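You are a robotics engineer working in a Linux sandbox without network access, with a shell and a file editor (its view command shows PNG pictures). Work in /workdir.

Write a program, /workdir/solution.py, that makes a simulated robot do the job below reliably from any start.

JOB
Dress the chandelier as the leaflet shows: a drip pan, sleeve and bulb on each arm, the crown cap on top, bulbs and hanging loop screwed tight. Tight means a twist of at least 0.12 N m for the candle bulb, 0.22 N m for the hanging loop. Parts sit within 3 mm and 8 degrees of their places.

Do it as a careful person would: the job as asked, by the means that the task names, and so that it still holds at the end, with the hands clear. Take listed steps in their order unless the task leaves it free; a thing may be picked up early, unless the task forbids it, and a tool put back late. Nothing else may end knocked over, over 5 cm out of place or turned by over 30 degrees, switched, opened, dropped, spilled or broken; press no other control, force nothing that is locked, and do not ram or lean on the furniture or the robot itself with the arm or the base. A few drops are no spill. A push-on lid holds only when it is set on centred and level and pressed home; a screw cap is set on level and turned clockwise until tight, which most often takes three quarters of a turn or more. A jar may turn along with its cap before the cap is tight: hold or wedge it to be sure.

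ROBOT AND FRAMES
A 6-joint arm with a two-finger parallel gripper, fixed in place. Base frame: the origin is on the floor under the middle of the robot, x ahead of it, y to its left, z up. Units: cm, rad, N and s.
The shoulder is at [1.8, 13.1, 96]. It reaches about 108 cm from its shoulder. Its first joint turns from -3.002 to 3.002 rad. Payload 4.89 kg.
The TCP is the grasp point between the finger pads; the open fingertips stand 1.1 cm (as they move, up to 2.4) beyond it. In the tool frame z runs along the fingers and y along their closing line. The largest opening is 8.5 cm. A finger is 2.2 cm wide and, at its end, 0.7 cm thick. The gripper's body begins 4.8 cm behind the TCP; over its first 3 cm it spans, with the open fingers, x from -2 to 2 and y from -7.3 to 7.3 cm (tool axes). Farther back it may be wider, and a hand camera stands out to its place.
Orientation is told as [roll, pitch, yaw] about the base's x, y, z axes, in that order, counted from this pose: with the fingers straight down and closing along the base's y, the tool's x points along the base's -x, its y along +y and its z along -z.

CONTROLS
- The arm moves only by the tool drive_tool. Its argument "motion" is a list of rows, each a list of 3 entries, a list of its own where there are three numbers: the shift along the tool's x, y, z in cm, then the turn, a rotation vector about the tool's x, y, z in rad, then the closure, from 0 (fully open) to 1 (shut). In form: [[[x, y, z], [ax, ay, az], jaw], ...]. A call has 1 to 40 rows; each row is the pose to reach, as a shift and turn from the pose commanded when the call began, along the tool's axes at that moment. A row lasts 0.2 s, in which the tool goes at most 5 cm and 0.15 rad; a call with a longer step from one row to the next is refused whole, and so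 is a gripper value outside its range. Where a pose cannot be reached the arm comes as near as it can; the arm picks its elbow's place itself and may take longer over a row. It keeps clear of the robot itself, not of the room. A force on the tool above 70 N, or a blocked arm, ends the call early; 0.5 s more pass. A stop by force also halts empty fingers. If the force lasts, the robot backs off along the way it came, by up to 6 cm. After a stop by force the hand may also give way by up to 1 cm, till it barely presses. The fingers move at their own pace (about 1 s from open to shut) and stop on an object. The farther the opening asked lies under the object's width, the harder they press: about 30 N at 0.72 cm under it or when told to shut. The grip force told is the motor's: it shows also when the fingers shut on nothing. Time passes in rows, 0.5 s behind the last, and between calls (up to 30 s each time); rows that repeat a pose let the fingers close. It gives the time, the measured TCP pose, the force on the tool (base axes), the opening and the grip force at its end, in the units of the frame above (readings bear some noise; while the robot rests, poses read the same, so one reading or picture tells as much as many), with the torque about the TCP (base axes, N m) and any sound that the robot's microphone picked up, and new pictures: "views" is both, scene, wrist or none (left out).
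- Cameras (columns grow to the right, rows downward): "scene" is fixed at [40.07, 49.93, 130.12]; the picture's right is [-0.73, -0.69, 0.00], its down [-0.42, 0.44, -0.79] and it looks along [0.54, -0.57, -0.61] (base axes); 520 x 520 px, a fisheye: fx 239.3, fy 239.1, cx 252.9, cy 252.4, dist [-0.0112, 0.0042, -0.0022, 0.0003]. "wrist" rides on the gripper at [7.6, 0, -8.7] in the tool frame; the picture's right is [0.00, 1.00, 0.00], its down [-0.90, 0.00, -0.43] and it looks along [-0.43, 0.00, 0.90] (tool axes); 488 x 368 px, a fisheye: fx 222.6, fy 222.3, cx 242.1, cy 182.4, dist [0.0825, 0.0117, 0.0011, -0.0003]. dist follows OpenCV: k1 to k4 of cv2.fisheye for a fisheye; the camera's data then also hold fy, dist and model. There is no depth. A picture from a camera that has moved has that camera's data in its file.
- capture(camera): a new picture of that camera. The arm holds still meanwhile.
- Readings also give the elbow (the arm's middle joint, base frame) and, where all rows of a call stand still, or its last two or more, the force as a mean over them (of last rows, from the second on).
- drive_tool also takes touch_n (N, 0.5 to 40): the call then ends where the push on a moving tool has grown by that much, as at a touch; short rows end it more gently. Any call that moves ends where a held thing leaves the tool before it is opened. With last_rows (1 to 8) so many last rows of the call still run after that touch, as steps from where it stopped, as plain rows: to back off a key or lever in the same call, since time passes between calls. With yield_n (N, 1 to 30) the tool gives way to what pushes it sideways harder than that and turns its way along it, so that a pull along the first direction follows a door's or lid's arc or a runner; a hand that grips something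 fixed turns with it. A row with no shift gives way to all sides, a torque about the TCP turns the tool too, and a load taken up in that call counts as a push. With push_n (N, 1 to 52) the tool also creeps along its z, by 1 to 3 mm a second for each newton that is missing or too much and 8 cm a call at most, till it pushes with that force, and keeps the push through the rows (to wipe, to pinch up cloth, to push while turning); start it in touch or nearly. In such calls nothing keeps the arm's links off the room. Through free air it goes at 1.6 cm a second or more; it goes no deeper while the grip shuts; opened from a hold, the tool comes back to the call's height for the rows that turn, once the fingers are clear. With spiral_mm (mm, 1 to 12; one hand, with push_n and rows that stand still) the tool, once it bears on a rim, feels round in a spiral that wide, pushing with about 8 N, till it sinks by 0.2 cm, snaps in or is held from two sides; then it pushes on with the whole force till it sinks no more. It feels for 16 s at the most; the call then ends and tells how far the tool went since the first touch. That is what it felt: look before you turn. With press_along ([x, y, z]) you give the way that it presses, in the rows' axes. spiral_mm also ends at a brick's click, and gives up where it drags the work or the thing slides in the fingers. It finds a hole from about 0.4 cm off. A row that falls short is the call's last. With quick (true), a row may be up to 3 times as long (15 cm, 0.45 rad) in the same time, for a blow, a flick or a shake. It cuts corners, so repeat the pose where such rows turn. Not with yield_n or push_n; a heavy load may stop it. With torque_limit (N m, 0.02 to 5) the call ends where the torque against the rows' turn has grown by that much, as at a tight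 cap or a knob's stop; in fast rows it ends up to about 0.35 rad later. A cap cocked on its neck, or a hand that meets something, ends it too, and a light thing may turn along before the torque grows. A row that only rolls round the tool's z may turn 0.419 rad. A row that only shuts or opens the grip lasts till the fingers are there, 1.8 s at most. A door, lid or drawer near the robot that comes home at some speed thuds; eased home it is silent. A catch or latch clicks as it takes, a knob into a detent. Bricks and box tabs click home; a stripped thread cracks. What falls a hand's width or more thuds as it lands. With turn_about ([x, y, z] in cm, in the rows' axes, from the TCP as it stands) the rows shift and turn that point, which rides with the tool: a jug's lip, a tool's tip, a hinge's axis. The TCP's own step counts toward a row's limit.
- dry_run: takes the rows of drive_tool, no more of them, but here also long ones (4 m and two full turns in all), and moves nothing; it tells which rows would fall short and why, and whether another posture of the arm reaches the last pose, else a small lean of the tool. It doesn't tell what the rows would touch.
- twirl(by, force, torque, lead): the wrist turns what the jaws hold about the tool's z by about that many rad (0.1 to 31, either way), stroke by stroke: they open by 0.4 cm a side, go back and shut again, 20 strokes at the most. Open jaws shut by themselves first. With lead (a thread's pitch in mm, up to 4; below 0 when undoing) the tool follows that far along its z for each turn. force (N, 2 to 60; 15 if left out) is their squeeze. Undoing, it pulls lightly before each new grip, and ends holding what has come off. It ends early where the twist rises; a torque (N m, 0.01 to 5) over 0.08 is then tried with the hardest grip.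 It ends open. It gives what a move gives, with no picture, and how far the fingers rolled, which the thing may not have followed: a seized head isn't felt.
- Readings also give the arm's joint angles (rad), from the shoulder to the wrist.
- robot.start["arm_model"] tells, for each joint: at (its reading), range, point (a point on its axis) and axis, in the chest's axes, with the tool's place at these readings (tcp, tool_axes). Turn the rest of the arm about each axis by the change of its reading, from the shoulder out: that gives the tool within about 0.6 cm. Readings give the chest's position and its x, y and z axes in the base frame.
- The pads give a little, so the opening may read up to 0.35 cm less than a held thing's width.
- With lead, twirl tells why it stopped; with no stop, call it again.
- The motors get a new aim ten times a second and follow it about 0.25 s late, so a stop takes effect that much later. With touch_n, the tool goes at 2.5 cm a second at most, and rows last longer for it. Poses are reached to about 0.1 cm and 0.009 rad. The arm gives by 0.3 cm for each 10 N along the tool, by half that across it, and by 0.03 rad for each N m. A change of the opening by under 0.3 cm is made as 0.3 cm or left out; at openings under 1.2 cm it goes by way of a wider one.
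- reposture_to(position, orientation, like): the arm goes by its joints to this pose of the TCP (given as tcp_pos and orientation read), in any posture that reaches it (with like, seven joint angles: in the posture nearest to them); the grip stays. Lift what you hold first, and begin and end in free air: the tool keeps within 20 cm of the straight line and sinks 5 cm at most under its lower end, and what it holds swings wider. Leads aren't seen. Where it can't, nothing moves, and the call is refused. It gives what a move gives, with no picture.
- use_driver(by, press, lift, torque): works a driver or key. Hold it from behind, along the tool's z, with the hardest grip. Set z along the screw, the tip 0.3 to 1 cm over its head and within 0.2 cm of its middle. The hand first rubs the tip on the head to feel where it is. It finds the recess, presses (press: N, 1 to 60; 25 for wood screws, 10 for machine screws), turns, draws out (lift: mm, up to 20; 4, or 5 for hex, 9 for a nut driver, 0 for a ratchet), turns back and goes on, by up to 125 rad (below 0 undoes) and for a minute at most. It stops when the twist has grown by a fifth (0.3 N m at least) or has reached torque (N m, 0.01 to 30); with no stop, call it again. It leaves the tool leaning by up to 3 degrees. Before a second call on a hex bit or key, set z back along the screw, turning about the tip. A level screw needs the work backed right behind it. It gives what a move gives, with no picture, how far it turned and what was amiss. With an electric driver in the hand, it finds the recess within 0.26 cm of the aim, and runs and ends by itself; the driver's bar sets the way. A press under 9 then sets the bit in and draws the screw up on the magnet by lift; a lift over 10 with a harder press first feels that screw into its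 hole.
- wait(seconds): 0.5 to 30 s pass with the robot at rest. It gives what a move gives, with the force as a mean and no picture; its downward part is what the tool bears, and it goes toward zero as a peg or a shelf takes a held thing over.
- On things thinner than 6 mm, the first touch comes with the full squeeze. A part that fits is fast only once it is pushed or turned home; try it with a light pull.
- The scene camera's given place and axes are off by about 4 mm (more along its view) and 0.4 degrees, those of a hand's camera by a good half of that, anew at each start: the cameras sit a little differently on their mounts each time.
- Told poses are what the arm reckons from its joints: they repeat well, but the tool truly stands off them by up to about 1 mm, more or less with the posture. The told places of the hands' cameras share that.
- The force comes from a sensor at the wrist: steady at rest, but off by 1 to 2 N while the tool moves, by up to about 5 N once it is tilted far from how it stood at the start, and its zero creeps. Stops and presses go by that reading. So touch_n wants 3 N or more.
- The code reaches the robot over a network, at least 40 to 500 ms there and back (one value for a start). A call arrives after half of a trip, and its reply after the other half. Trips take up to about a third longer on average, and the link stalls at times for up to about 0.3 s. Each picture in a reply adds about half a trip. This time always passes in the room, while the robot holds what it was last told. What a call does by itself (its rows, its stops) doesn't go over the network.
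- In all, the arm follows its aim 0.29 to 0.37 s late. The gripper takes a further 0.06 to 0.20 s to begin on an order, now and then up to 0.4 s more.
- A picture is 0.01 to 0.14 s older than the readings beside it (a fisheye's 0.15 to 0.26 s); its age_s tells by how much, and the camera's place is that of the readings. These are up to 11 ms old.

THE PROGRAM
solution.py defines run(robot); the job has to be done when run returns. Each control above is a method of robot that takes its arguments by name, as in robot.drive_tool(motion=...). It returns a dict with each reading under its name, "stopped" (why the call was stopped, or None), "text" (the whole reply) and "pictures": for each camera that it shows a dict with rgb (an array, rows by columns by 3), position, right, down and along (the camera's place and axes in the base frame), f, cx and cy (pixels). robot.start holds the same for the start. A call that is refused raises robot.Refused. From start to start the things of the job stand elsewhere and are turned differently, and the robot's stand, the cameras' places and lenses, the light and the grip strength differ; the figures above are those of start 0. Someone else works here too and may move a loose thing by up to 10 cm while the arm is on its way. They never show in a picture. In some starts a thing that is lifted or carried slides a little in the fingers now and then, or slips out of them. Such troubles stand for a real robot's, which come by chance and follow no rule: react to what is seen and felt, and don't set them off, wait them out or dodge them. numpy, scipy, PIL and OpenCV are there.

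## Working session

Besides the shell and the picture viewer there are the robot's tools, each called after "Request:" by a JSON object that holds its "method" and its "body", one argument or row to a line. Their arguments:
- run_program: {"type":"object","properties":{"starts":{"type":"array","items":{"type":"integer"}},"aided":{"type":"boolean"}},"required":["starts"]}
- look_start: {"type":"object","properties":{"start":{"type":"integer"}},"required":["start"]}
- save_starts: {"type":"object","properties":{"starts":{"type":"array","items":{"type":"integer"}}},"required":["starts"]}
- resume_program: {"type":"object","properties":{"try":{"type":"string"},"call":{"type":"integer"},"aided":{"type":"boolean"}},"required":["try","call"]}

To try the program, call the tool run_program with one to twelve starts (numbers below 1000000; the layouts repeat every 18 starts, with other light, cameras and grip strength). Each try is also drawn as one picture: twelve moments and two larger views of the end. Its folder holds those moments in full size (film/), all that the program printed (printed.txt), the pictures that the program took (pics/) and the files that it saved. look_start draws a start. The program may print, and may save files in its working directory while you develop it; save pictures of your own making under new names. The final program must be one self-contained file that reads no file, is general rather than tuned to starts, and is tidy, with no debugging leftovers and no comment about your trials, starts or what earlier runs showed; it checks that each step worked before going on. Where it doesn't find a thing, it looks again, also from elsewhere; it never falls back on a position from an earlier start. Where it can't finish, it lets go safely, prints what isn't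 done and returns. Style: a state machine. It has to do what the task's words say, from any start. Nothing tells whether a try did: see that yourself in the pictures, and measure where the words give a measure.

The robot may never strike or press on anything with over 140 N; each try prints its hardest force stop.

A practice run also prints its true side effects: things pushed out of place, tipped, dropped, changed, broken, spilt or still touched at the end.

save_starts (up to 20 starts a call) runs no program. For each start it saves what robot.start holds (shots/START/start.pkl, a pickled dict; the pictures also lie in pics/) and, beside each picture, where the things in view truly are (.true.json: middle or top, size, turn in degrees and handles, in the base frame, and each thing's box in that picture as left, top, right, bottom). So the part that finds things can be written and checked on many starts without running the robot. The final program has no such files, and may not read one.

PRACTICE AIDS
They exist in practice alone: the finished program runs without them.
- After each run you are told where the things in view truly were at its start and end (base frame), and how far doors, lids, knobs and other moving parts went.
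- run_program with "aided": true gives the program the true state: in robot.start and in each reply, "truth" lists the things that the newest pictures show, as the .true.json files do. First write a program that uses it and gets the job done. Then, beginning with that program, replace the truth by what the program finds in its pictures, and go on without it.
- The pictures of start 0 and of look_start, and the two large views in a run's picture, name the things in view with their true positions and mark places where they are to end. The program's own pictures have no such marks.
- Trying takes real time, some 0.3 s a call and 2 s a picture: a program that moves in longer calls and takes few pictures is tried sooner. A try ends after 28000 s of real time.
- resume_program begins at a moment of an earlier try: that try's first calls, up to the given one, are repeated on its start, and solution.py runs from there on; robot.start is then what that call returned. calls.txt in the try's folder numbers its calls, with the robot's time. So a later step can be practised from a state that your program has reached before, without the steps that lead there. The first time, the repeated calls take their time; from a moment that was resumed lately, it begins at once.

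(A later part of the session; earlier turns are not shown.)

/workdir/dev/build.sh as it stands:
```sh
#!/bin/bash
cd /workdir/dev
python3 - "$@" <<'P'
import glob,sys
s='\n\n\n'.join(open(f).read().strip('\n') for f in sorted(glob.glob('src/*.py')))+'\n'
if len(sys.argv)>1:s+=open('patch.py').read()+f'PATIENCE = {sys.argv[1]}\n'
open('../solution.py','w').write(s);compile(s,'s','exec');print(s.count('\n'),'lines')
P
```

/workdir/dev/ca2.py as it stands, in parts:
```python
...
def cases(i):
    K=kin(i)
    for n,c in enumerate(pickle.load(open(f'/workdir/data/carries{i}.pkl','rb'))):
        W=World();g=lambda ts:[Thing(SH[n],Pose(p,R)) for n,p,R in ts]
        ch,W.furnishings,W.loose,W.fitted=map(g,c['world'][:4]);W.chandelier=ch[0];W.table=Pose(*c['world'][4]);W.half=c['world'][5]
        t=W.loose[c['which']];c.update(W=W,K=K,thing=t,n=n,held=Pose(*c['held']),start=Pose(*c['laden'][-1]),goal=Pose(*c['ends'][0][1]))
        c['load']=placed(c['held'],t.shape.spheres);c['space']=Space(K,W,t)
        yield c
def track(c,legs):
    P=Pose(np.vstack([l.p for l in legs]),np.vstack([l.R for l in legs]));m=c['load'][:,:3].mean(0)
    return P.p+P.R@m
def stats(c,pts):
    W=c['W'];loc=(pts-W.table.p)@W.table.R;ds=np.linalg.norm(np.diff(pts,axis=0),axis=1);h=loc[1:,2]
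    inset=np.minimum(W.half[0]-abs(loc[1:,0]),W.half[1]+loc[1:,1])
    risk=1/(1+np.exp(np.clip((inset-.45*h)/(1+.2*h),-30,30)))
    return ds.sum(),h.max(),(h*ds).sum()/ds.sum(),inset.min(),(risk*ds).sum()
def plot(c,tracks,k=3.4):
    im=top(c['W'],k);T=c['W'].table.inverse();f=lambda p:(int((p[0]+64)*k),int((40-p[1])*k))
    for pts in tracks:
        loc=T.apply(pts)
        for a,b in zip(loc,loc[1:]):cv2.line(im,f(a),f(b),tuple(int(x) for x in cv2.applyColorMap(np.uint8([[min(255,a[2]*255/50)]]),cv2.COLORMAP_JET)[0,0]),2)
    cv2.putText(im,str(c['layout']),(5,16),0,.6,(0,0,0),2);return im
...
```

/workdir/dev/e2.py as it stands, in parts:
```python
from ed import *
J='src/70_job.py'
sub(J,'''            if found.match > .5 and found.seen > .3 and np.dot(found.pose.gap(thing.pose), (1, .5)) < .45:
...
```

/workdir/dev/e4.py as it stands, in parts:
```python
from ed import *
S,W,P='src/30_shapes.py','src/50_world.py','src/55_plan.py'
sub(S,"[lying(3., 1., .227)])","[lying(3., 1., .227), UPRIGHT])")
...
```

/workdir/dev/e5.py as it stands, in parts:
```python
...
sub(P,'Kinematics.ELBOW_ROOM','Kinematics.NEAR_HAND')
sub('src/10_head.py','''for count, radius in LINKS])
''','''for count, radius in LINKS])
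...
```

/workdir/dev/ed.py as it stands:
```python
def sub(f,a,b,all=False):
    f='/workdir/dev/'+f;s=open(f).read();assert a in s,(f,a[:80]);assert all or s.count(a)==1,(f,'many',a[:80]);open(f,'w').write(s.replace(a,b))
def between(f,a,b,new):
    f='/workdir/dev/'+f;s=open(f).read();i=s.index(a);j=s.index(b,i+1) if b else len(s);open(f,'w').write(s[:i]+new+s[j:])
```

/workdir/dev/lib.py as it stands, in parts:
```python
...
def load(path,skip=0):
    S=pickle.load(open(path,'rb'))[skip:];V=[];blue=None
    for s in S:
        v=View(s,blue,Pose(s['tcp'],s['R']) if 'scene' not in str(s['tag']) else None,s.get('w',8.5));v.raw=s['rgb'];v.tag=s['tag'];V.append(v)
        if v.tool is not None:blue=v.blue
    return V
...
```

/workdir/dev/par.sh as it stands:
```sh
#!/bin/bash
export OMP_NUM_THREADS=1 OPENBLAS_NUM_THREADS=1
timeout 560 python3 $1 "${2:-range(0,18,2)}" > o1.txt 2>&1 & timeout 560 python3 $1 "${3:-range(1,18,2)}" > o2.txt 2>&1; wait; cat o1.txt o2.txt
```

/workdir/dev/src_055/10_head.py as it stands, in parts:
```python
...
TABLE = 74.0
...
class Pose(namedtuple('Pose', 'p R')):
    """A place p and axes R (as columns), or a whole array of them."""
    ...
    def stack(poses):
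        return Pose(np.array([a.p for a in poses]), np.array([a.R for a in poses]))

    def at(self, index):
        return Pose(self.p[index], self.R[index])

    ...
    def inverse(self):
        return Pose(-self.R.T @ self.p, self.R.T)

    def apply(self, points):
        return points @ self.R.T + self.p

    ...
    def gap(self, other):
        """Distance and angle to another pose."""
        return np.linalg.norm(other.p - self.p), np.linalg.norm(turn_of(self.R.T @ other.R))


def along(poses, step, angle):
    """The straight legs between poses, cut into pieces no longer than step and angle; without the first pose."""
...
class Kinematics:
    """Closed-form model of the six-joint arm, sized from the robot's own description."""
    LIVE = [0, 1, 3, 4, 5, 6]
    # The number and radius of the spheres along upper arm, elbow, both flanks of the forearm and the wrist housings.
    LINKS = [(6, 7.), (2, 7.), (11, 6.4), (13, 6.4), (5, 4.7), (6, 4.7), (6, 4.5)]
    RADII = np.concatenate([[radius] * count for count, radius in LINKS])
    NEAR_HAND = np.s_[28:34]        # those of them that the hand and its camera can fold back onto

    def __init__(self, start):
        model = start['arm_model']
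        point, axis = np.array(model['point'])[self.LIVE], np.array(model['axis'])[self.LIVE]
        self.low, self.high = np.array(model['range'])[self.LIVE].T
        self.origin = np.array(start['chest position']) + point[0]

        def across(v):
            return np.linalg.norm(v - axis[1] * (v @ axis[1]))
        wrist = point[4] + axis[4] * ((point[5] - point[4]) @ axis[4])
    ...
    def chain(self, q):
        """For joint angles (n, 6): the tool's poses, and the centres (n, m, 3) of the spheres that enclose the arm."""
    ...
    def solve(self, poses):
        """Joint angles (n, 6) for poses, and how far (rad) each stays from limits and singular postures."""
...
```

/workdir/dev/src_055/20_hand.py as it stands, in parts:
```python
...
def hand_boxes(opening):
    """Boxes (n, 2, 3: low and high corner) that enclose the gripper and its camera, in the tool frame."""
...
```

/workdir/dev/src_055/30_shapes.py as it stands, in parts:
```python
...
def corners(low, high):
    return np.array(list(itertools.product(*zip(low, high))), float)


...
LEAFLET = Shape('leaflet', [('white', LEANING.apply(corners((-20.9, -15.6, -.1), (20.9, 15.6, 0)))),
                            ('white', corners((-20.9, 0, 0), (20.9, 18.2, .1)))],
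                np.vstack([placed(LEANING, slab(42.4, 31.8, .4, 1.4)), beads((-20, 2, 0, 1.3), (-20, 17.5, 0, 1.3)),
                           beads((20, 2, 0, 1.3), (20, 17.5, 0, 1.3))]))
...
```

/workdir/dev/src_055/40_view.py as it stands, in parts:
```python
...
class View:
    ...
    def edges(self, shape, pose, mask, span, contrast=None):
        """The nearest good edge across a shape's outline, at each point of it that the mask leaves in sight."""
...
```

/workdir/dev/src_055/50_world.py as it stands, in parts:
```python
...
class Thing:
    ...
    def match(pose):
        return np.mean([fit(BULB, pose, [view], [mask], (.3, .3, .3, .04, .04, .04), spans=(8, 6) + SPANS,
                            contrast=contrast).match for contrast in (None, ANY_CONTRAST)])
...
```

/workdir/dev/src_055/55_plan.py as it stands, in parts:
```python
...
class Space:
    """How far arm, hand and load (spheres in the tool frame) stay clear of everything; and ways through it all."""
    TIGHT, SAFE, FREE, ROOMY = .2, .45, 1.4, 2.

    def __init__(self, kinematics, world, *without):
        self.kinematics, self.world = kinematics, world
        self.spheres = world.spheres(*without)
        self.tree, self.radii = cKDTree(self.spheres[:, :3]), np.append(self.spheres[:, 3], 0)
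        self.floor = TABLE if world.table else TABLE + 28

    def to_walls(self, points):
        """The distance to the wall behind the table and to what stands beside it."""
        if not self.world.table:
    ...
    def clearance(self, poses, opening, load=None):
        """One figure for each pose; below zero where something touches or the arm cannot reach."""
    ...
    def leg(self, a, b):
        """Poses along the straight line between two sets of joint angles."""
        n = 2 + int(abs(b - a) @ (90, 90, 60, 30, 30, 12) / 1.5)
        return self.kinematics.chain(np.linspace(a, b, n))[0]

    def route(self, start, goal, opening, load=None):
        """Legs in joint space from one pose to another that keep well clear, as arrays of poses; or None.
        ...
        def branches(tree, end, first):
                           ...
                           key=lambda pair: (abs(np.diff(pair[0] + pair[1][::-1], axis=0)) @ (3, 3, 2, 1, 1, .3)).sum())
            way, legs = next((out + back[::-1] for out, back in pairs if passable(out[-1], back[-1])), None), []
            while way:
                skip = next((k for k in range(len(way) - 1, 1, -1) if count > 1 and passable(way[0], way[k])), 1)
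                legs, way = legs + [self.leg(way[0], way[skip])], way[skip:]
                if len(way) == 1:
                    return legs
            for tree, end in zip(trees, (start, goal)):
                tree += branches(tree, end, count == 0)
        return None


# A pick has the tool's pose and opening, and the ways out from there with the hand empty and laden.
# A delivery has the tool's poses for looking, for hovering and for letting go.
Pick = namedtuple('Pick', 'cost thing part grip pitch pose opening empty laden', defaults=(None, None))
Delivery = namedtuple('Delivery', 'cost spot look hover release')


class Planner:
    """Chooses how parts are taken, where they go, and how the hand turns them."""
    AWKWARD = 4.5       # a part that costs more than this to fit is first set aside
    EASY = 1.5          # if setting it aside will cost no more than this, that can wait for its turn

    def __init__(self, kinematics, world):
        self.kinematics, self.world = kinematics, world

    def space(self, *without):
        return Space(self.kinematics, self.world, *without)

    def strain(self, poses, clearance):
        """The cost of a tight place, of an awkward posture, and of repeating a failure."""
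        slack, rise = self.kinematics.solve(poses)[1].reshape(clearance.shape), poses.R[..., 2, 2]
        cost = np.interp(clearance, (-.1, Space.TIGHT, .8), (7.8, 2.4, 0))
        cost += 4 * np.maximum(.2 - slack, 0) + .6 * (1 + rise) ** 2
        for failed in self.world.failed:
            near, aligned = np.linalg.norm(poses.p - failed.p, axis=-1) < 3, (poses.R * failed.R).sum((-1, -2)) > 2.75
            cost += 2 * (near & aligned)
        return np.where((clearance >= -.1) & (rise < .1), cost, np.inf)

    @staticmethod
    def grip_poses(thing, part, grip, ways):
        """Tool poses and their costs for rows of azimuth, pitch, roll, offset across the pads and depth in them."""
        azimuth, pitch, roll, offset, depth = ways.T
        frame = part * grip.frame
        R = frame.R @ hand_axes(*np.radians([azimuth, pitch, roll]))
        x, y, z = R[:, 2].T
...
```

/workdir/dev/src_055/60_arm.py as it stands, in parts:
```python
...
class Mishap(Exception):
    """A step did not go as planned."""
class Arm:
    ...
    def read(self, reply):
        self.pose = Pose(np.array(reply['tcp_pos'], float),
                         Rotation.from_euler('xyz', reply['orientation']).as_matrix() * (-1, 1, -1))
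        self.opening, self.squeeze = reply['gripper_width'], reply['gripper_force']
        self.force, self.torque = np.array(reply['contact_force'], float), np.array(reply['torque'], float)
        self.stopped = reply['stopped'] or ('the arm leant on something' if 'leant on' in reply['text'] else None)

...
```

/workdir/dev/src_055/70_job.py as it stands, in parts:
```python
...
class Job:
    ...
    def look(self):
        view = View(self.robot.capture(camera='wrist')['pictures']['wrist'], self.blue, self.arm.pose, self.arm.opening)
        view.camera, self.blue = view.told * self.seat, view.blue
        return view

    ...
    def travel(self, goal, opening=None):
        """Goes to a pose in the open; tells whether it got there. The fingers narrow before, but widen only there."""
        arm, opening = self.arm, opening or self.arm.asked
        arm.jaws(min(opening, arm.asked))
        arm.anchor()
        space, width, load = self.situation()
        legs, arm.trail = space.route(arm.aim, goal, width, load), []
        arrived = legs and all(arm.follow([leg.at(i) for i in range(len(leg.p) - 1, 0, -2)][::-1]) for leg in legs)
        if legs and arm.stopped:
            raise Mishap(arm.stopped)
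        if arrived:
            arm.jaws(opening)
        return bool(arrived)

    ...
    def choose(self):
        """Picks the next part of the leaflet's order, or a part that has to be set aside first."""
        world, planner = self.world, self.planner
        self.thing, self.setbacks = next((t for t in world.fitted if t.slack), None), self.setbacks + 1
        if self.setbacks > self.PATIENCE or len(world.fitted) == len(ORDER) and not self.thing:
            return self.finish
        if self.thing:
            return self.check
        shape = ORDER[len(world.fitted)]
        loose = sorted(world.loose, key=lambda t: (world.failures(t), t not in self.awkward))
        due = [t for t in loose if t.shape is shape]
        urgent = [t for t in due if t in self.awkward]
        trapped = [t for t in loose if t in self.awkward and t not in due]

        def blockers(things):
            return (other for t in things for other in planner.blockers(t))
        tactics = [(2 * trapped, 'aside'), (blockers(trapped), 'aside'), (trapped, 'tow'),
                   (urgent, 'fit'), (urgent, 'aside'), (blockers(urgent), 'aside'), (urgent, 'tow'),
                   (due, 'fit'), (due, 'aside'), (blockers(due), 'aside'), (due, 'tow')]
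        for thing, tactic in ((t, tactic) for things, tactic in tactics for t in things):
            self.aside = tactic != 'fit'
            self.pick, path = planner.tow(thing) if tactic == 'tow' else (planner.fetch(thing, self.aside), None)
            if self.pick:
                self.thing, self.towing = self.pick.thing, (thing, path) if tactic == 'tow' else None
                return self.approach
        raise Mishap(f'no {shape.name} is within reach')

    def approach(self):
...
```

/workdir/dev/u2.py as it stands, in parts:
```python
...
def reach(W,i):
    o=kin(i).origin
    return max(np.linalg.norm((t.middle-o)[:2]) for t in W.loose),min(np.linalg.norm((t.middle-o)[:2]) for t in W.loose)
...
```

```bash
cd /workdir/dev; cat ed.py; cat > ca5.py <<'E'
from ed import *
s=open('src/55_plan.py').read()
def rep(a,b):
    global s
    assert s.count(a)==1,a
    s=s.replace(a,b)
rep('''    TIGHT, SAFE, FREE, ROOMY = .2, .45, 1.4, 2.
''','''    TIGHT, SAFE, FREE, ROOMY = .2, .45, 1.4, 2.
    LEVERS = np.array([90, 90, 60, 30, 30, 12])     # the most that a rad of each joint moves anything
''')
rep('''abs(b - a) @ (90, 90, 60, 30, 30, 12) / 1.5''','''abs(b - a) @ self.LEVERS / 1.5''')
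rep('''                tree += branches(tree, end, count == 0)
        return None
''','''                tree += branches(tree, end, count == 0)
        return None

    def hazard(self, ways, load):
        """How much a load risks on ways given as rows of joint angles, should it slip.

        It travels best just over the heads of the standing parts, and far from the table's edges."""
        poses = self.kinematics.chain(ways.reshape(-1, 6))[0]
        middles = self.world.table.inverse().apply(poses.p + poses.R @ load[:, :3].mean(0))
        fall = poses.p[:, 2] + (poses.R[:, 2] @ load[:, :3].T - load[:, 3]).min(1) - TABLE
        inset = np.minimum(self.world.half[0] - abs(middles[:, 0]), self.world.half[1] + middles[:, 1])
        harm = ((1 + abs(fall - 9) / 6) * (1 + 6 * np.exp(-inset / 10))).reshape(len(ways), -1)
        strides = np.dstack([np.diff(middles.reshape(len(ways), -1, 3), axis=1), .3 * np.diff(ways, axis=1) * self.LEVERS])
        return ((harm[:, 1:] + harm[:, :-1]) * np.linalg.norm(strides, axis=2)).sum(1)

    def sheltered(self, legs, opening, load):
        """A route for a load, bent by random steps into one smooth leg of less hazard, and nowhere made tight."""
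        chance, q = self.world.chance, np.vstack([self.kinematics.solve(leg)[0] for leg in legs])

        def room(angles):
            return self.clearance(self.kinematics.chain(angles)[0], opening, load)
        places, need = np.arange(len(q)), np.minimum(room(q), self.ROOMY) - .05
        freedom, some = np.minimum(np.minimum(places, places[::-1]) / 6, 1), np.append(places[:-1:3], -1)
        for size in np.geomspace(6, 1, 80):
            middles, span = chance.choice(places, 60), chance.integers(2, 16)
            bumps = np.exp(-((places - middles[:, None]) / (2 + len(q) * chance.uniform(.06, .4, (60, 1)))) ** 2)
            spans = np.minimum(np.minimum(places, places[::-1]), span)
            smooth = np.array([q[i - n:i + n + 1].mean(0) for i, n in zip(places, spans)])
            pulls = chance.normal(0, size, (60, 1, 6)) / self.LEVERS + chance.random((60, 1, 1)) * (smooth - q)
            bent = q + (bumps * freedom)[..., None] * pulls
            gain = self.hazard(q[None, some], load) - self.hazard(bent[:, some], load)
            fair = (gain > 0) & ((abs(np.diff(bent, axis=1)) @ self.LEVERS).max(1) < 2.2)
            fair[fair] = room(bent[fair, middles[fair]]) >= need[middles[fair]] if fair.any() else False
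            best = bent[fair][np.argsort(-gain[fair])[:4]]
            q = next((way for way in best if all((room(way[::n]) >= need[::n]).all() for n in (4, 1))), q)
        return [self.kinematics.chain(q)[0]]
''')
open('src/55_plan.py','w').write(s)
E
PYTHONPATH=. python3 ca5.py >/dev/null; cat > ca6.py <<'E'
from ca2 import *
def expo(c,legs):
    return c['space'].hazard(np.vstack([c['K'].solve(l)[0] for l in legs])[None],c['load'])[0]/2
def lagged(c,legs,tau,every=2):
    worst=9;rows_n=0
    for leg in legs:
        rows=along([leg.at(0)]+[leg.at(i) for i in range(len(leg.p)-1,0,-every)][::-1],4.5,.14);rows_n+=len(rows)
        q=c['K'].solve(Pose.stack([leg.at(0)]+rows+rows[-1:]*3))[0];t=np.arange(0,len(q)-1,.125)
        aim=np.column_stack([np.interp(t,np.arange(len(q)),q[:,k]) for k in range(6)]);x=aim[0].copy();X=[]
        for a in aim:x=x+(a-x)*(.025/tau);X.append(x)
        P=c['K'].chain(np.array(X[::2]))[0];cl=c['space'].clearance(P,c['width'],c['load'])
        away=np.minimum(np.linalg.norm(P.p-c['start'].p,axis=1),np.linalg.norm(P.p-c['goal'].p,axis=1))
        worst=min(worst,np.append(cl[away>3],9).min())
    return worst,rows_n
if __name__=='__main__':
  for i in eval(sys.argv[1]):
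    o=[];S=[];tr=[];t0=0
    for c in cases(i):
        if not c['n']:c0=c
        legs=c['space'].route(c['start'],c['goal'],c['width'],c['load']);e0=expo(c,legs);s0=stats(c,track(c,legs));l0=lagged(c,legs,.2)
        t=time.time();legs=c['space'].sheltered(legs,c['width'],c['load']);t0+=time.time()-t;e1=expo(c,legs);l1=lagged(c,legs,.2)
        assert legs[-1].at(-1).gap(c['goal'])[0]<.01
        pts=track(c,legs);s=stats(c,pts);S.append([*s0,e0,*s,e1,*l0,*l1]);tr.append(pts);o.append(f"{c['thing'].shape.name.split()[1][0]}{l0[0]:.1f}>{l1[0]:.1f}")
    S=np.array(S);print(i,*o,'| len',S[:,[0,6]].sum(0).round(),'h',S[:,[2,8]].mean(0).round(1),'max',S[:,[1,7]].max(0).round(),'risk',S[:,[4,10]].sum(0).round(),'E',S[:,[5,11]].sum(0).round(),'rows',S[:,[13,15]].sum(0),f't {t0:.0f}',flush=True)
    cv2.imwrite(f'/tmp/route{i}.png',plot(c0,tr))
E
time ./par.sh ca6.py "[12,4]" "[14,2]"
```

```text
def sub(f,a,b,all=False):
    f='/workdir/dev/'+f;s=open(f).read();assert a in s,(f,a[:80]);assert all or s.count(a)==1,(f,'many',a[:80]);open(f,'w').write(s.replace(a,b))
def between(f,a,b,new):
    f='/workdir/dev/'+f;s=open(f).read();i=s.index(a);j=s.index(b,i+1) if b else len(s);open(f,'w').write(s[:i]+new+s[j:])
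12 b1.4>1.9 s1.8>2.0 p2.0>2.0 p1.9>2.0 p2.0>2.0 p2.0>2.0 s2.0>1.9 s2.0>2.0 s2.0>2.0 s2.0>2.0 b1.5>1.9 b2.0>1.9 b2.0>2.0 b2.0>2.0 b2.0>2.0 b2.0>2.0 c2.0>1.9 l1.7>1.9 | len [1028.  847.] h [20.  15.1] max [46. 32.] risk [168.  54.] E [5875. 2747.] rows [1102. 1119.] t 24
4 l2.0>2.0 p2.0>2.0 p2.0>2.0 p1.7>1.9 p1.5>2.0 s2.0>2.0 s1.5>1.6 s2.0>1.9 s1.9>1.9 b2.0>2.0 b1.7>2.0 b1.4>2.0 b1.8>2.0 b2.0>2.0 c2.0>1.9 l1.6>1.6 | len [858. 687.] h [21.4 15.3] max [56. 33.] risk [193.  56.] E [6408. 2710.] rows [1092. 1096.] t 23
14 b2.0>2.0 b1.6>1.9 s1.7>2.0 p2.0>2.0 p1.8>1.7 p2.0>2.0 p2.0>1.9 s2.0>2.0 s2.0>1.9 s2.0>2.0 s2.0>2.0 b1.4>2.0 b1.5>2.0 b2.0>1.9 b1.9>2.0 c2.0>2.0 l2.0>2.0 l2.0>1.8 | len [1111.  850.] h [21.3 15.3] max [61. 36.] risk [242.  56.] E [7619. 3051.] rows [1291. 1296.] t 28
2 b1.4>2.0 b2.0>2.0 p2.0>2.0 p2.0>1.9 p2.0>1.9 p2.0>2.0 p2.0>1.9 s2.0>2.0 s2.0>2.0 s1.6>1.9 s1.7>2.0 b1.4>2.0 b1.9>2.0 b1.6>2.0 b1.5>2.0 c2.0>2.0 l2.0>2.0 | len [1188.  913.] h [23.3 16.1] max [61. 33.] risk [172.  34.] E [7991. 3068.] rows [1452. 1443.] t 30
real	1m15.732s
user	2m12.589s
sys	0m1.614s
```

```bash
cd /workdir/dev; cat > ca7.py <<'E'
from ca6 import *
for i in eval(sys.argv[1]):
    R=[];o=''
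    for c in cases(i):
        ends=(Planner(c['K'],c['W']).set_downs if c['aside'] else Planner(c['K'],c['W']).deliveries)(c['thing'],c['held'],c['width'])
        q0=c['K'].solve(c['start'])[0][0];Q=c['K'].solve(Pose.stack([e.look for e in ends]))[0]
        jm=abs(Q-q0)@Space.LEVERS;cart=np.array([np.linalg.norm(e.look.p-c['start'].p) for e in ends]);cost=np.array([e.cost for e in ends]);row=[];done={}
        for key in (cost,cost+cart/100,cost+jm/500+cart/100):
            k=key.argmin()
            if k not in done:
                legs=c['space'].route(c['start'],ends[k].look,c['width'],c['load'])
                if legs:legs=c['space'].sheltered(legs,c['width'],c['load']);done[k]=[expo(c,legs),stats(c,track(c,legs))[4],cost[k]-cost[0],len(legs[0].p)/2]
                else:done[k]=[0,0,9,0]
            row+=done[k]
        R.append(row);o+=f" {c['thing'].shape.name.split()[1][0]}{row[0]:.0f}/{row[4]:.0f}/{row[8]:.0f}({row[10]:.1f})"
    print(i,o,np.sum(R,0).round(1),flush=True)
E
time ./par.sh ca7.py "[12,4,0]" "[14,2,9]"
```

```text
12  b145/145/134(0.0) s206/211/202(0.0) p225/59/42(0.0) p53/47/24(0.0) p277/79/85(0.0) p85/85/59(0.0) s266/88/90(0.0) s169/156/95(0.0) s185/120/118(0.0) s47/33/33(0.0) b263/115/73(0.0) b144/77/62(0.0) b51/44/44(0.0) b64/81/64(0.0) b72/71/72(0.0) b101/95/98(0.0) c197/131/132(0.0) l197/197/197(0.0) [2747.2   54.1    0.  1112.5 1836.4   24.9    0.  1047.  1623.2   16.4    0.1  693.5]
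4  l71/67/67(0.0) p118/117/109(0.0) p92/92/92(0.0) p339/303/168(0.0) p158/141/143(0.0) s76/89/82(0.0) s109/30/31(0.0) s259/259/116(0.0) s317/182/173(0.0) b114/76/65(0.0) b215/215/166(0.0) b281/281/265(0.0) b81/81/76(0.0) b100/93/101(0.0) c132/135/128(0.0) l248/248/240(0.0) [2710.    55.7    0.  1100.  2408.2   51.5    0.   987.5 2022.1   39.     0.   692.5]
0  b78/75/75(0.0) b71/71/66(0.0) b22/25/22(0.0) p60/55/60(0.0) p108/114/105(0.0) p246/96/97(0.0) p271/228/228(0.0) s78/64/65(0.0) s99/82/88(0.0) s279/208/119(0.0) s137/106/109(0.0) b135/130/96(0.0) b261/75/80(0.0) b122/65/50(0.0) b72/79/54(0.0) c238/185/183(0.0) l229/247/229(0.0) [2506.8   43.6    0.   989.  1905.6   27.3    0.   995.  1725.8   22.     0.   696. ]
14  b354/249/249(0.0) b214/214/226(0.1) s104/109/122(0.0) p94/98/94(0.0) p172/143/130(0.0) p70/70/79(0.0) p120/120/120(0.0) s55/48/45(0.0) s240/125/118(0.0) s101/101/86(0.0) s160/160/155(0.0) b149/179/138(0.0) b131/114/114(0.0) b181/99/99(0.0) b53/53/64(0.0) c223/249/252(0.0) l374/342/378(0.0) l254/224/254(0.0) [3051.4   55.8    0.  1299.5 2700.    46.5    0.  1179.5 2723.7   48.4    0.1  937.5]
2  b88/32/26(0.0) b70/47/42(0.1) p197/66/52(0.0) p226/142/131(0.0) p259/93/93(0.0) p306/104/100(0.0) p149/174/149(0.0) s92/78/77(0.0) s93/58/91(0.0) s358/118/188(0.0) s181/165/212(0.0) b176/131/95(0.0) b149/86/82(0.0) b68/49/46(0.0) b235/235/212(0.0) c194/145/193(0.0) l228/228/228(0.0) [3068.4   34.     0.  1433.  1950.3   18.1    0.1 1139.5 2016.2   23.1    0.1  894.5]
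9  b106/107/106(0.0) p99/107/96(0.0) p92/101/95(0.0) p81/86/81(0.0) p300/291/311(0.0) s166/124/94(0.0) s51/58/72(0.0) s74/71/76(0.0) s249/210/204(0.0) b108/147/104(0.0) b289/169/188(0.0) b129/129/114(0.0) b121/140/125(0.0) b201/201/245(0.0) c217/184/186(0.0) l157/198/160(0.0) [2439.3   53.4    0.   941.  2323.    51.7    0.   949.5 2255.2   53.     0.   715. ]
real	2m49.911s
user	5m15.513s
sys	0m2.565s
```

```bash
cd /workdir/dev; cat > ca8.py <<'E'
from ed import *
sub('src/70_job.py','''        legs, arm.trail = space.route(arm.aim, goal, width, load), []
''','''        legs, arm.trail = space.route(arm.aim, goal, width, load), []
        if legs and self.held:
            legs = [space.sheltered(legs, width, load)]
''')
sub('src/55_plan.py','''        return [self.kinematics.chain(q)[0]]
''','''        return self.kinematics.chain(q)[0]
''')
sub('src/70_job.py','''        raise Mishap(f'no {shape.name} is within reach')
''','''        self.setbacks += 0 if due else self.PATIENCE // 8
        raise Mishap(f'no {shape.name} is ' + ('within reach' if due else 'in sight'))
''')
E
PYTHONPATH=. python3 ca8.py; sed -i "s/legs=c\['space'\].sheltered(legs,c\['width'\],c\['load'\])/legs=[c['space'].sheltered(legs,c['width'],c['load'])]/" ca6.py
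cat > ca9.py <<'E'
import glob,re,collections
T=collections.defaultdict(list)
for f in sorted(glob.glob('/workdir/runs/*/log.txt')):
    run=f.split('/')[-2]
    if run[:3]<'026':continue
    cur=None;st=''
    for l in open(f):
        if l.startswith('=='):
            st=l.split()[1];name=' '.join(l.split()[6:8])
            if cur and st in('set_down','align','tow'):T[cur[0]].append('+'+cur[1]);cur=None
            if st in('choose','survey'):cur=None
        m=re.match(r'   pick aside=(\w+) cost ([\d.]+) h ([\d.]+) w ([\d.]+) pitch (-?\d+)',l)
        if m:cur=((name,m[3],m[4]),f'{run[:3]}_{run[9:]}:{m[5]}')
        if l.startswith('!! MISHAP') and cur and st in('grip','carry') and ('missed' in l or 'left the' in l or 'slipped' in l):T[cur[0]].append('-'+cur[1]);cur=None
for k,v in sorted(T.items()):
    bad=[x for x in v if x[0]=='-'];print(k,len(v),'failed',len(bad),*(v if len(v)<26 else bad))
E
python3 ca9.py
```

```text
('candle bulb', '0.3', '1.3') 75 failed 7 -027_69:112 -030_77:80 -041_50:90 -043_140:70 -046_14:61 -051_13:98 -052_0:90
('candle bulb', '3.2', '3.3') 10 failed 0 +026_42:94 +026_50:90 +026_51:90 +027_57:131 +027_69:90 +030_87:90 +043_15:90 +049_2:120 +055_15:90 +055_33:90
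('candle bulb', '5.15', '3.45') 396 failed 2 -049_2:50 -051_0:70
('candle bulb', '7.2', '3.3') 35 failed 8 -026_42:116 -026_42:109 -030_78:110 -041_68:39 -043_140:40 -043_68:39 -046_104:39 -046_140:40
('candle sleeve', '4.4', '2.5') 84 failed 1 -031_82:50
('candle sleeve', '6.0', '2.5') 244 failed 2 -030_89:10 -052_13:10
('candle sleeve', '6.9', '2.5') 24 failed 0 +026_48:0 +029_27:40 +029_27:-70 +029_27:40 +029_27:-70 +029_27:40 +029_54:-60 +029_54:-70 +029_54:-40 +029_54:40 +029_56:40 +029_56:-40 +029_56:60 +029_56:-40 +029_56:0 +029_58:60 +029_58:60 +029_58:-40 +030_84:10 +043_12:10 +049_12:10 +049_17:0 +055_12:10 +055_15:0
('crown cap', '0.7', '4.7') 53 failed 2 -028_56:0 -028_58:0
('crown cap', '0.9', '4.7') 3 failed 0 +030_77:40 +049_5:40 +053_5:40
('drip pan', '0.4', '5.55') 2 failed 0 +028_56:40 +028_59:40
('drip pan', '1.3', '5.55') 375 failed 13 -026_47:0 -027_54:0 -027_56:-46 -027_57:0 -028_57:0 -028_57:0 -028_59:0 -030_77:0 -030_87:10 -043_12:20 -043_140:0 -052_0:0 -055_33:10
('hanging loop', '0.3', '2.8') 12 failed 6 -027_69:143 +030_78:98 -030_87:143 +043_15:143 +051_6:98 +052_6:98 +053_15:143 -055_15:135 -055_15:135 -055_15:148 +055_15:110 -055_33:145
('hanging loop', '0.7', '2.6') 65 failed 2 -043_15:80 -043_15:80
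('hanging loop', '3.9', '1.45') 5 failed 2 -026_51:15 -026_51:-20 +027_69:-15 +031_80:24 +055_8:-19
('hanging loop', '3.9', '4.15') 12 failed 3 -026_51:-20 +027_58:0 +028_58:0 +031_76:0 +031_85:-10 +051_13:-10 +051_4:0 +052_13:-10 +052_4:0 +053_13:-10 -055_15:-14 -055_15:13
```

```bash
cd /workdir/dev; sed -i 's/len(v)<26/len(v)<40/' ca9.py; python3 ca9.py | grep "'7.2'"; ./build.sh; python3 lint.py; (./par.sh ca6.py > ca6.txt 2>&1); cut -d'|' -f2 ca6.txt; grep -o '>[0-9.-]*' ca6.txt | sort | uniq -c; python3 - <<'E'
import cv2,numpy as np
ims=[cv2.imread(f'/tmp/route{i}.png') for i in range(18)]
cv2.imwrite('/tmp/a.png',np.vstack([np.hstack(ims[i:i+3]) for i in range(0,18,3)]))
E
```

```text
('candle bulb', '7.2', '3.3') 35 failed 8 -026_42:116 -026_42:109 +026_50:40 +027_69:39 +030_77:100 -030_78:110 +030_86:39 +038_122:40 +038_14:40 +038_32:40 +038_50:39 +041_122:39 +041_32:39 +041_50:40 -041_68:39 +041_86:39 +043_122:40 +043_14:39 -043_140:40 +043_32:41 +043_50:39 -043_68:39 +043_68:-50 +043_86:40 -046_104:39 +046_122:39 +046_14:40 -046_140:40 +046_32:86 +046_50:40 +046_68:40 +046_86:40 +049_14:39 +052_6:109 +055_14:39
1920 lines
undefined set()
long [1066]
 len [838. 733.] h [19.5 14.9] max [39. 33.] risk [124.  44.] E [4775. 2507.] rows [ 981. 1000.] t 24
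 len [1188.  913.] h [23.3 16.1] max [61. 33.] risk [172.  34.] E [7991. 3068.] rows [1452. 1443.] t 32
 len [858. 687.] h [21.4 15.3] max [56. 33.] risk [193.  56.] E [6408. 2710.] rows [1092. 1096.] t 24
 len [949. 759.] h [21.1 15.9] max [46. 32.] risk [182.  46.] E [6137. 2682.] rows [1060. 1074.] t 26
 len [777. 648.] h [19.8 15. ] max [39. 33.] risk [109.  39.] E [4522. 2285.] rows [1009. 1014.] t 22
 len [819. 667.] h [21.6 15.6] max [46. 32.] risk [192.  51.] E [5750. 2526.] rows [961. 968.] t 25
 len [1028.  847.] h [20.  15.1] max [46. 32.] risk [168.  54.] E [5875. 2747.] rows [1102. 1119.] t 26
 len [1111.  850.] h [21.3 15.3] max [61. 36.] risk [242.  56.] E [7619. 3051.] rows [1291. 1296.] t 29
 len [762. 608.] h [20.8 15.5] max [59. 33.] risk [104.  30.] E [4660. 2141.] rows [1067. 1072.] t 20
 len [875. 689.] h [20.2 14.5] max [56. 34.] risk [157.  50.] E [5304. 2405.] rows [971. 989.] t 23
 len [837. 689.] h [21.7 16.1] max [46. 33.] risk [123.  34.] E [5323. 2559.] rows [1067. 1073.] t 25
 len [804. 663.] h [20.9 15.9] max [46. 33.] risk [122.  44.] E [4849. 2573.] rows [1085. 1093.] t 24
 len [793. 609.] h [19.  14.1] max [51. 32.] risk [114.  36.] E [4590. 2085.] rows [929. 935.] t 20
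 len [799. 697.] h [18.8 14.5] max [39. 32.] risk [116.  53.] E [4374. 2439.] rows [934. 937.] t 19
 len [787. 687.] h [20.9 16.9] max [47. 35.] risk [135.  57.] E [5071. 2951.] rows [1072. 1076.] t 26
 len [895. 741.] h [20.6 14.5] max [46. 34.] risk [164.  43.] E [5699. 2492.] rows [1058. 1067.] t 24
 len [977. 782.] h [21.  15.4] max [46. 34.] risk [143.  47.] E [5740. 2811.] rows [1153. 1158.] t 28
 len [821. 690.] h [20.2 15.2] max [46. 34.] risk [133.  49.] E [4754. 2429.] rows [920. 943.] t 21
      1 >1.4
      3 >1.5
      6 >1.6
      2 >1.7
      9 >1.8
     89 >1.9
    179 >2.0
```

View /tmp/a.png

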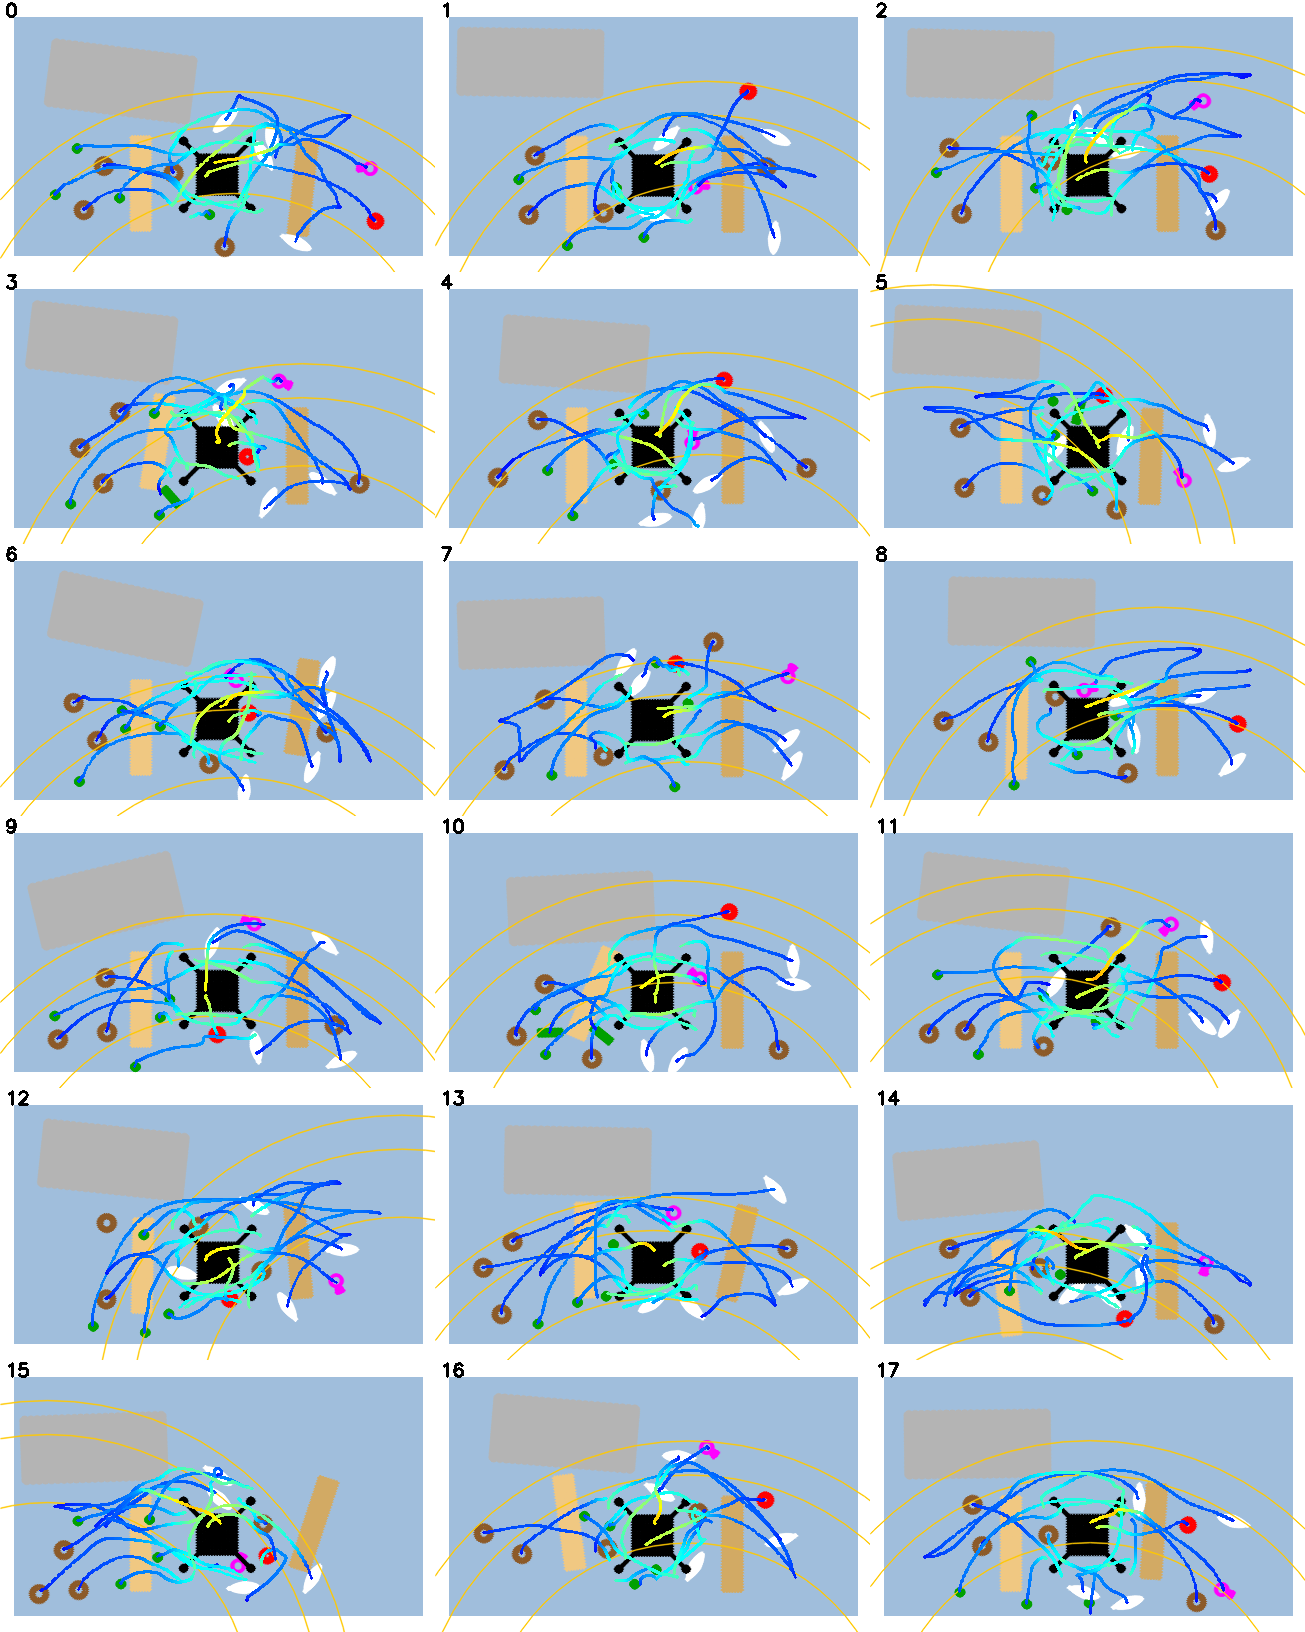

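```bash
cd /workdir/dev; cat > ca10.py <<'E'
from ed import *
between('src/55_plan.py','''    def hazard(self''','''    def sheltered(''','''    def hazard(self, ways, load):
        """How much a load risks on ways given as rows of joint angles, should it slip.

        It travels best just over the heads of the standing parts, far from the table's edges and the end of reach."""
        poses = self.kinematics.chain(ways.reshape(-1, 6))[0]
        middles = poses.p + poses.R @ load[:, :3].mean(0)
        fall = poses.p[:, 2] + (poses.R[:, 2] @ load[:, :3].T - load[:, 3]).min(1) - TABLE
        inset = np.minimum((self.world.half - abs(self.world.table.inverse().apply(middles)[:, :2])).min(1),
                           Kinematics.REACH - np.linalg.norm((middles - self.kinematics.origin)[:, :2], axis=1))
        harm = ((1 + abs(fall - 9) / 6) * (1 + 6 * np.exp(-inset / 10))).reshape(len(ways), -1)
        strides = np.diff(np.dstack([middles.reshape(len(ways), -1, 3), .3 * ways * self.LEVERS]), axis=1)
        return ((harm[:, 1:] + harm[:, :-1]) * np.linalg.norm(strides, axis=2)).sum(1)

''')
sub('src/10_head.py','''    NEAR_HAND = np.s_[28:34]        # those of them that the hand and its camera can fold back onto
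''','''    NEAR_HAND = np.s_[28:34]        # those of them that the hand and its camera can fold back onto
    REACH = 110.                    # about how far from the first axis a part on the table can be taken
''')
E
PYTHONPATH=. python3 ca10.py
cat > ca11.py <<'E'
from ca2 import *
import collections
D=collections.defaultdict(list)
for f in sorted(glob.glob('/workdir/runs/0[345]*/rec.pkl')):
    s=int(f.split('/')[-2].split('start')[1])
    try:R=pickle.load(open(f,'rb'))
    except Exception:continue
    seen=set()
    for r in R:
        if r['state'] in('approach',):
            L=[Pose(*p) for n,p in r['things'] if n=='leaflet']
            k=tuple(L[0].p.round(3)) if L else None
            if k not in seen:seen.add(k);D[s%18].append(L[0].apply(np.array([[-21,0,0],[21,0,0],[21,18,25.]])) if L else None)
for i in sorted(D):
    P=np.array([p for p in D[i] if p is not None]);dev=np.linalg.norm(P-np.median(P,0),axis=2).max(1)
    print(i,len(D[i]),'missing',sum(p is None for p in D[i]),np.sort(dev)[-4:].round(1))
E
timeout 400 python3 ca11.py
```

```text
0 8 missing 0 [0.2 0.2 0.3 4. ]
1 4 missing 0 [0.1 0.1 0.2 1.5]
2 5 missing 0 [0.  0.  0.2 0.2]
3 2 missing 0 [0.1 0.1]
4 7 missing 0 [0.2 0.2 0.2 0.4]
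5 6 missing 0 [0.1 0.1 0.1 0.1]
6 7 missing 0 [0.1 0.3 3.1 3.1]
7 6 missing 0 [0.1 0.3 0.3 0.3]
8 3 missing 0 [0.1 0.1 0.3]
9 5 missing 0 [0.  0.1 0.2 0.6]
10 3 missing 0 [0.  0.1 0.2]
11 5 missing 0 [0.2 0.2 0.4 0.6]
12 10 missing 0 [0.1 0.1 0.1 0.1]
13 14 missing 0 [0.7 0.8 0.8 0.8]
14 43 missing 0 [0.3 0.3 0.3 0.5]
15 19 missing 0 [0.1 0.1 0.1 0.3]
16 12 missing 0 [0.9 1.  1.1 1.1]
17 11 missing 0 [0.3 0.3 0.4 0.4]
```

```bash
cd /workdir/dev; cat > ca12.py <<'E'
from ca6 import *
def near(c,legs):
    L=[t for t in c['W'].furnishings if t.shape is LEAFLET][0].spheres;tree=cKDTree(L[:,:3])
    q=np.vstack([c['K'].solve(l)[0] for l in legs])[::2];P,arm=c['K'].chain(q)
    pts=np.vstack([corners(*b) for b in hand_boxes(c['width'])]);hand=pts@P.R.swapaxes(1,2)+P.p[:,None];held=c['load'][:,:3]@P.R.swapaxes(1,2)+P.p[:,None]
    return min(tree.query(hand)[0].min(),(tree.query(arm)[0]-Kinematics.RADII).min(),(tree.query(held)[0]-c['load'][:,3]).min())-1.4
for i in eval(sys.argv[1]):
    o=[];S=[];tr=[]
    for c in cases(i):
        if not c['n']:c0=c
        legs=c['space'].route(c['start'],c['goal'],c['width'],c['load']);a=near(c,legs);s0=stats(c,track(c,legs))
        legs=[c['space'].sheltered(legs,c['width'],c['load'])];b=near(c,legs);pts=track(c,legs);tr.append(pts);S.append([s0[4],stats(c,pts)[4],lagged(c,legs,.2)[0]])
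        if min(a,b)<6:o.append(f"{c['thing'].shape.name.split()[1][0]}{a:.1f}>{b:.1f}")
    print(i,*o,'| risk',np.sum(S,0)[:2].round(),'lag',np.min(S,0)[2].round(1),flush=True);cv2.imwrite(f'/tmp/route{i}.png',plot(c0,tr))
E
time ./par.sh ca12.py
```

```text
0 b3.1>3.0 | risk [124.  45.] lag 1.7
2 | risk [172.  35.] lag 1.6
4 b11.8>5.1 | risk [193.  57.] lag 1.6
6 l4.9>4.9 | risk [182.  50.] lag 1.4
8 s5.9>5.9 | risk [109.  39.] lag 1.9
10 b10.6>4.5 | risk [192.  51.] lag 1.9
12 | risk [168.  56.] lag 1.9
14 s8.8>5.3 | risk [242.  61.] lag 1.7
16 b4.4>4.8 | risk [104.  31.] lag 1.6
1 | risk [157.  50.] lag 1.7
3 | risk [123.  36.] lag 1.6
5 c3.0>3.6 s2.6>3.3 c6.2>5.7 | risk [122.  45.] lag 1.9
7 b5.0>3.1 | risk [114.  37.] lag 1.9
9 | risk [116.  54.] lag 1.8
11 | risk [135.  60.] lag 1.5
13 | risk [164.  44.] lag 1.7
15 b3.2>2.2 l5.5>5.5 s12.2>4.6 | risk [143.  47.] lag 1.4
17 b19.0>4.7 | risk [133.  49.] lag 1.5
real	4m31.693s
user	8m28.599s
sys	0m5.781s
```

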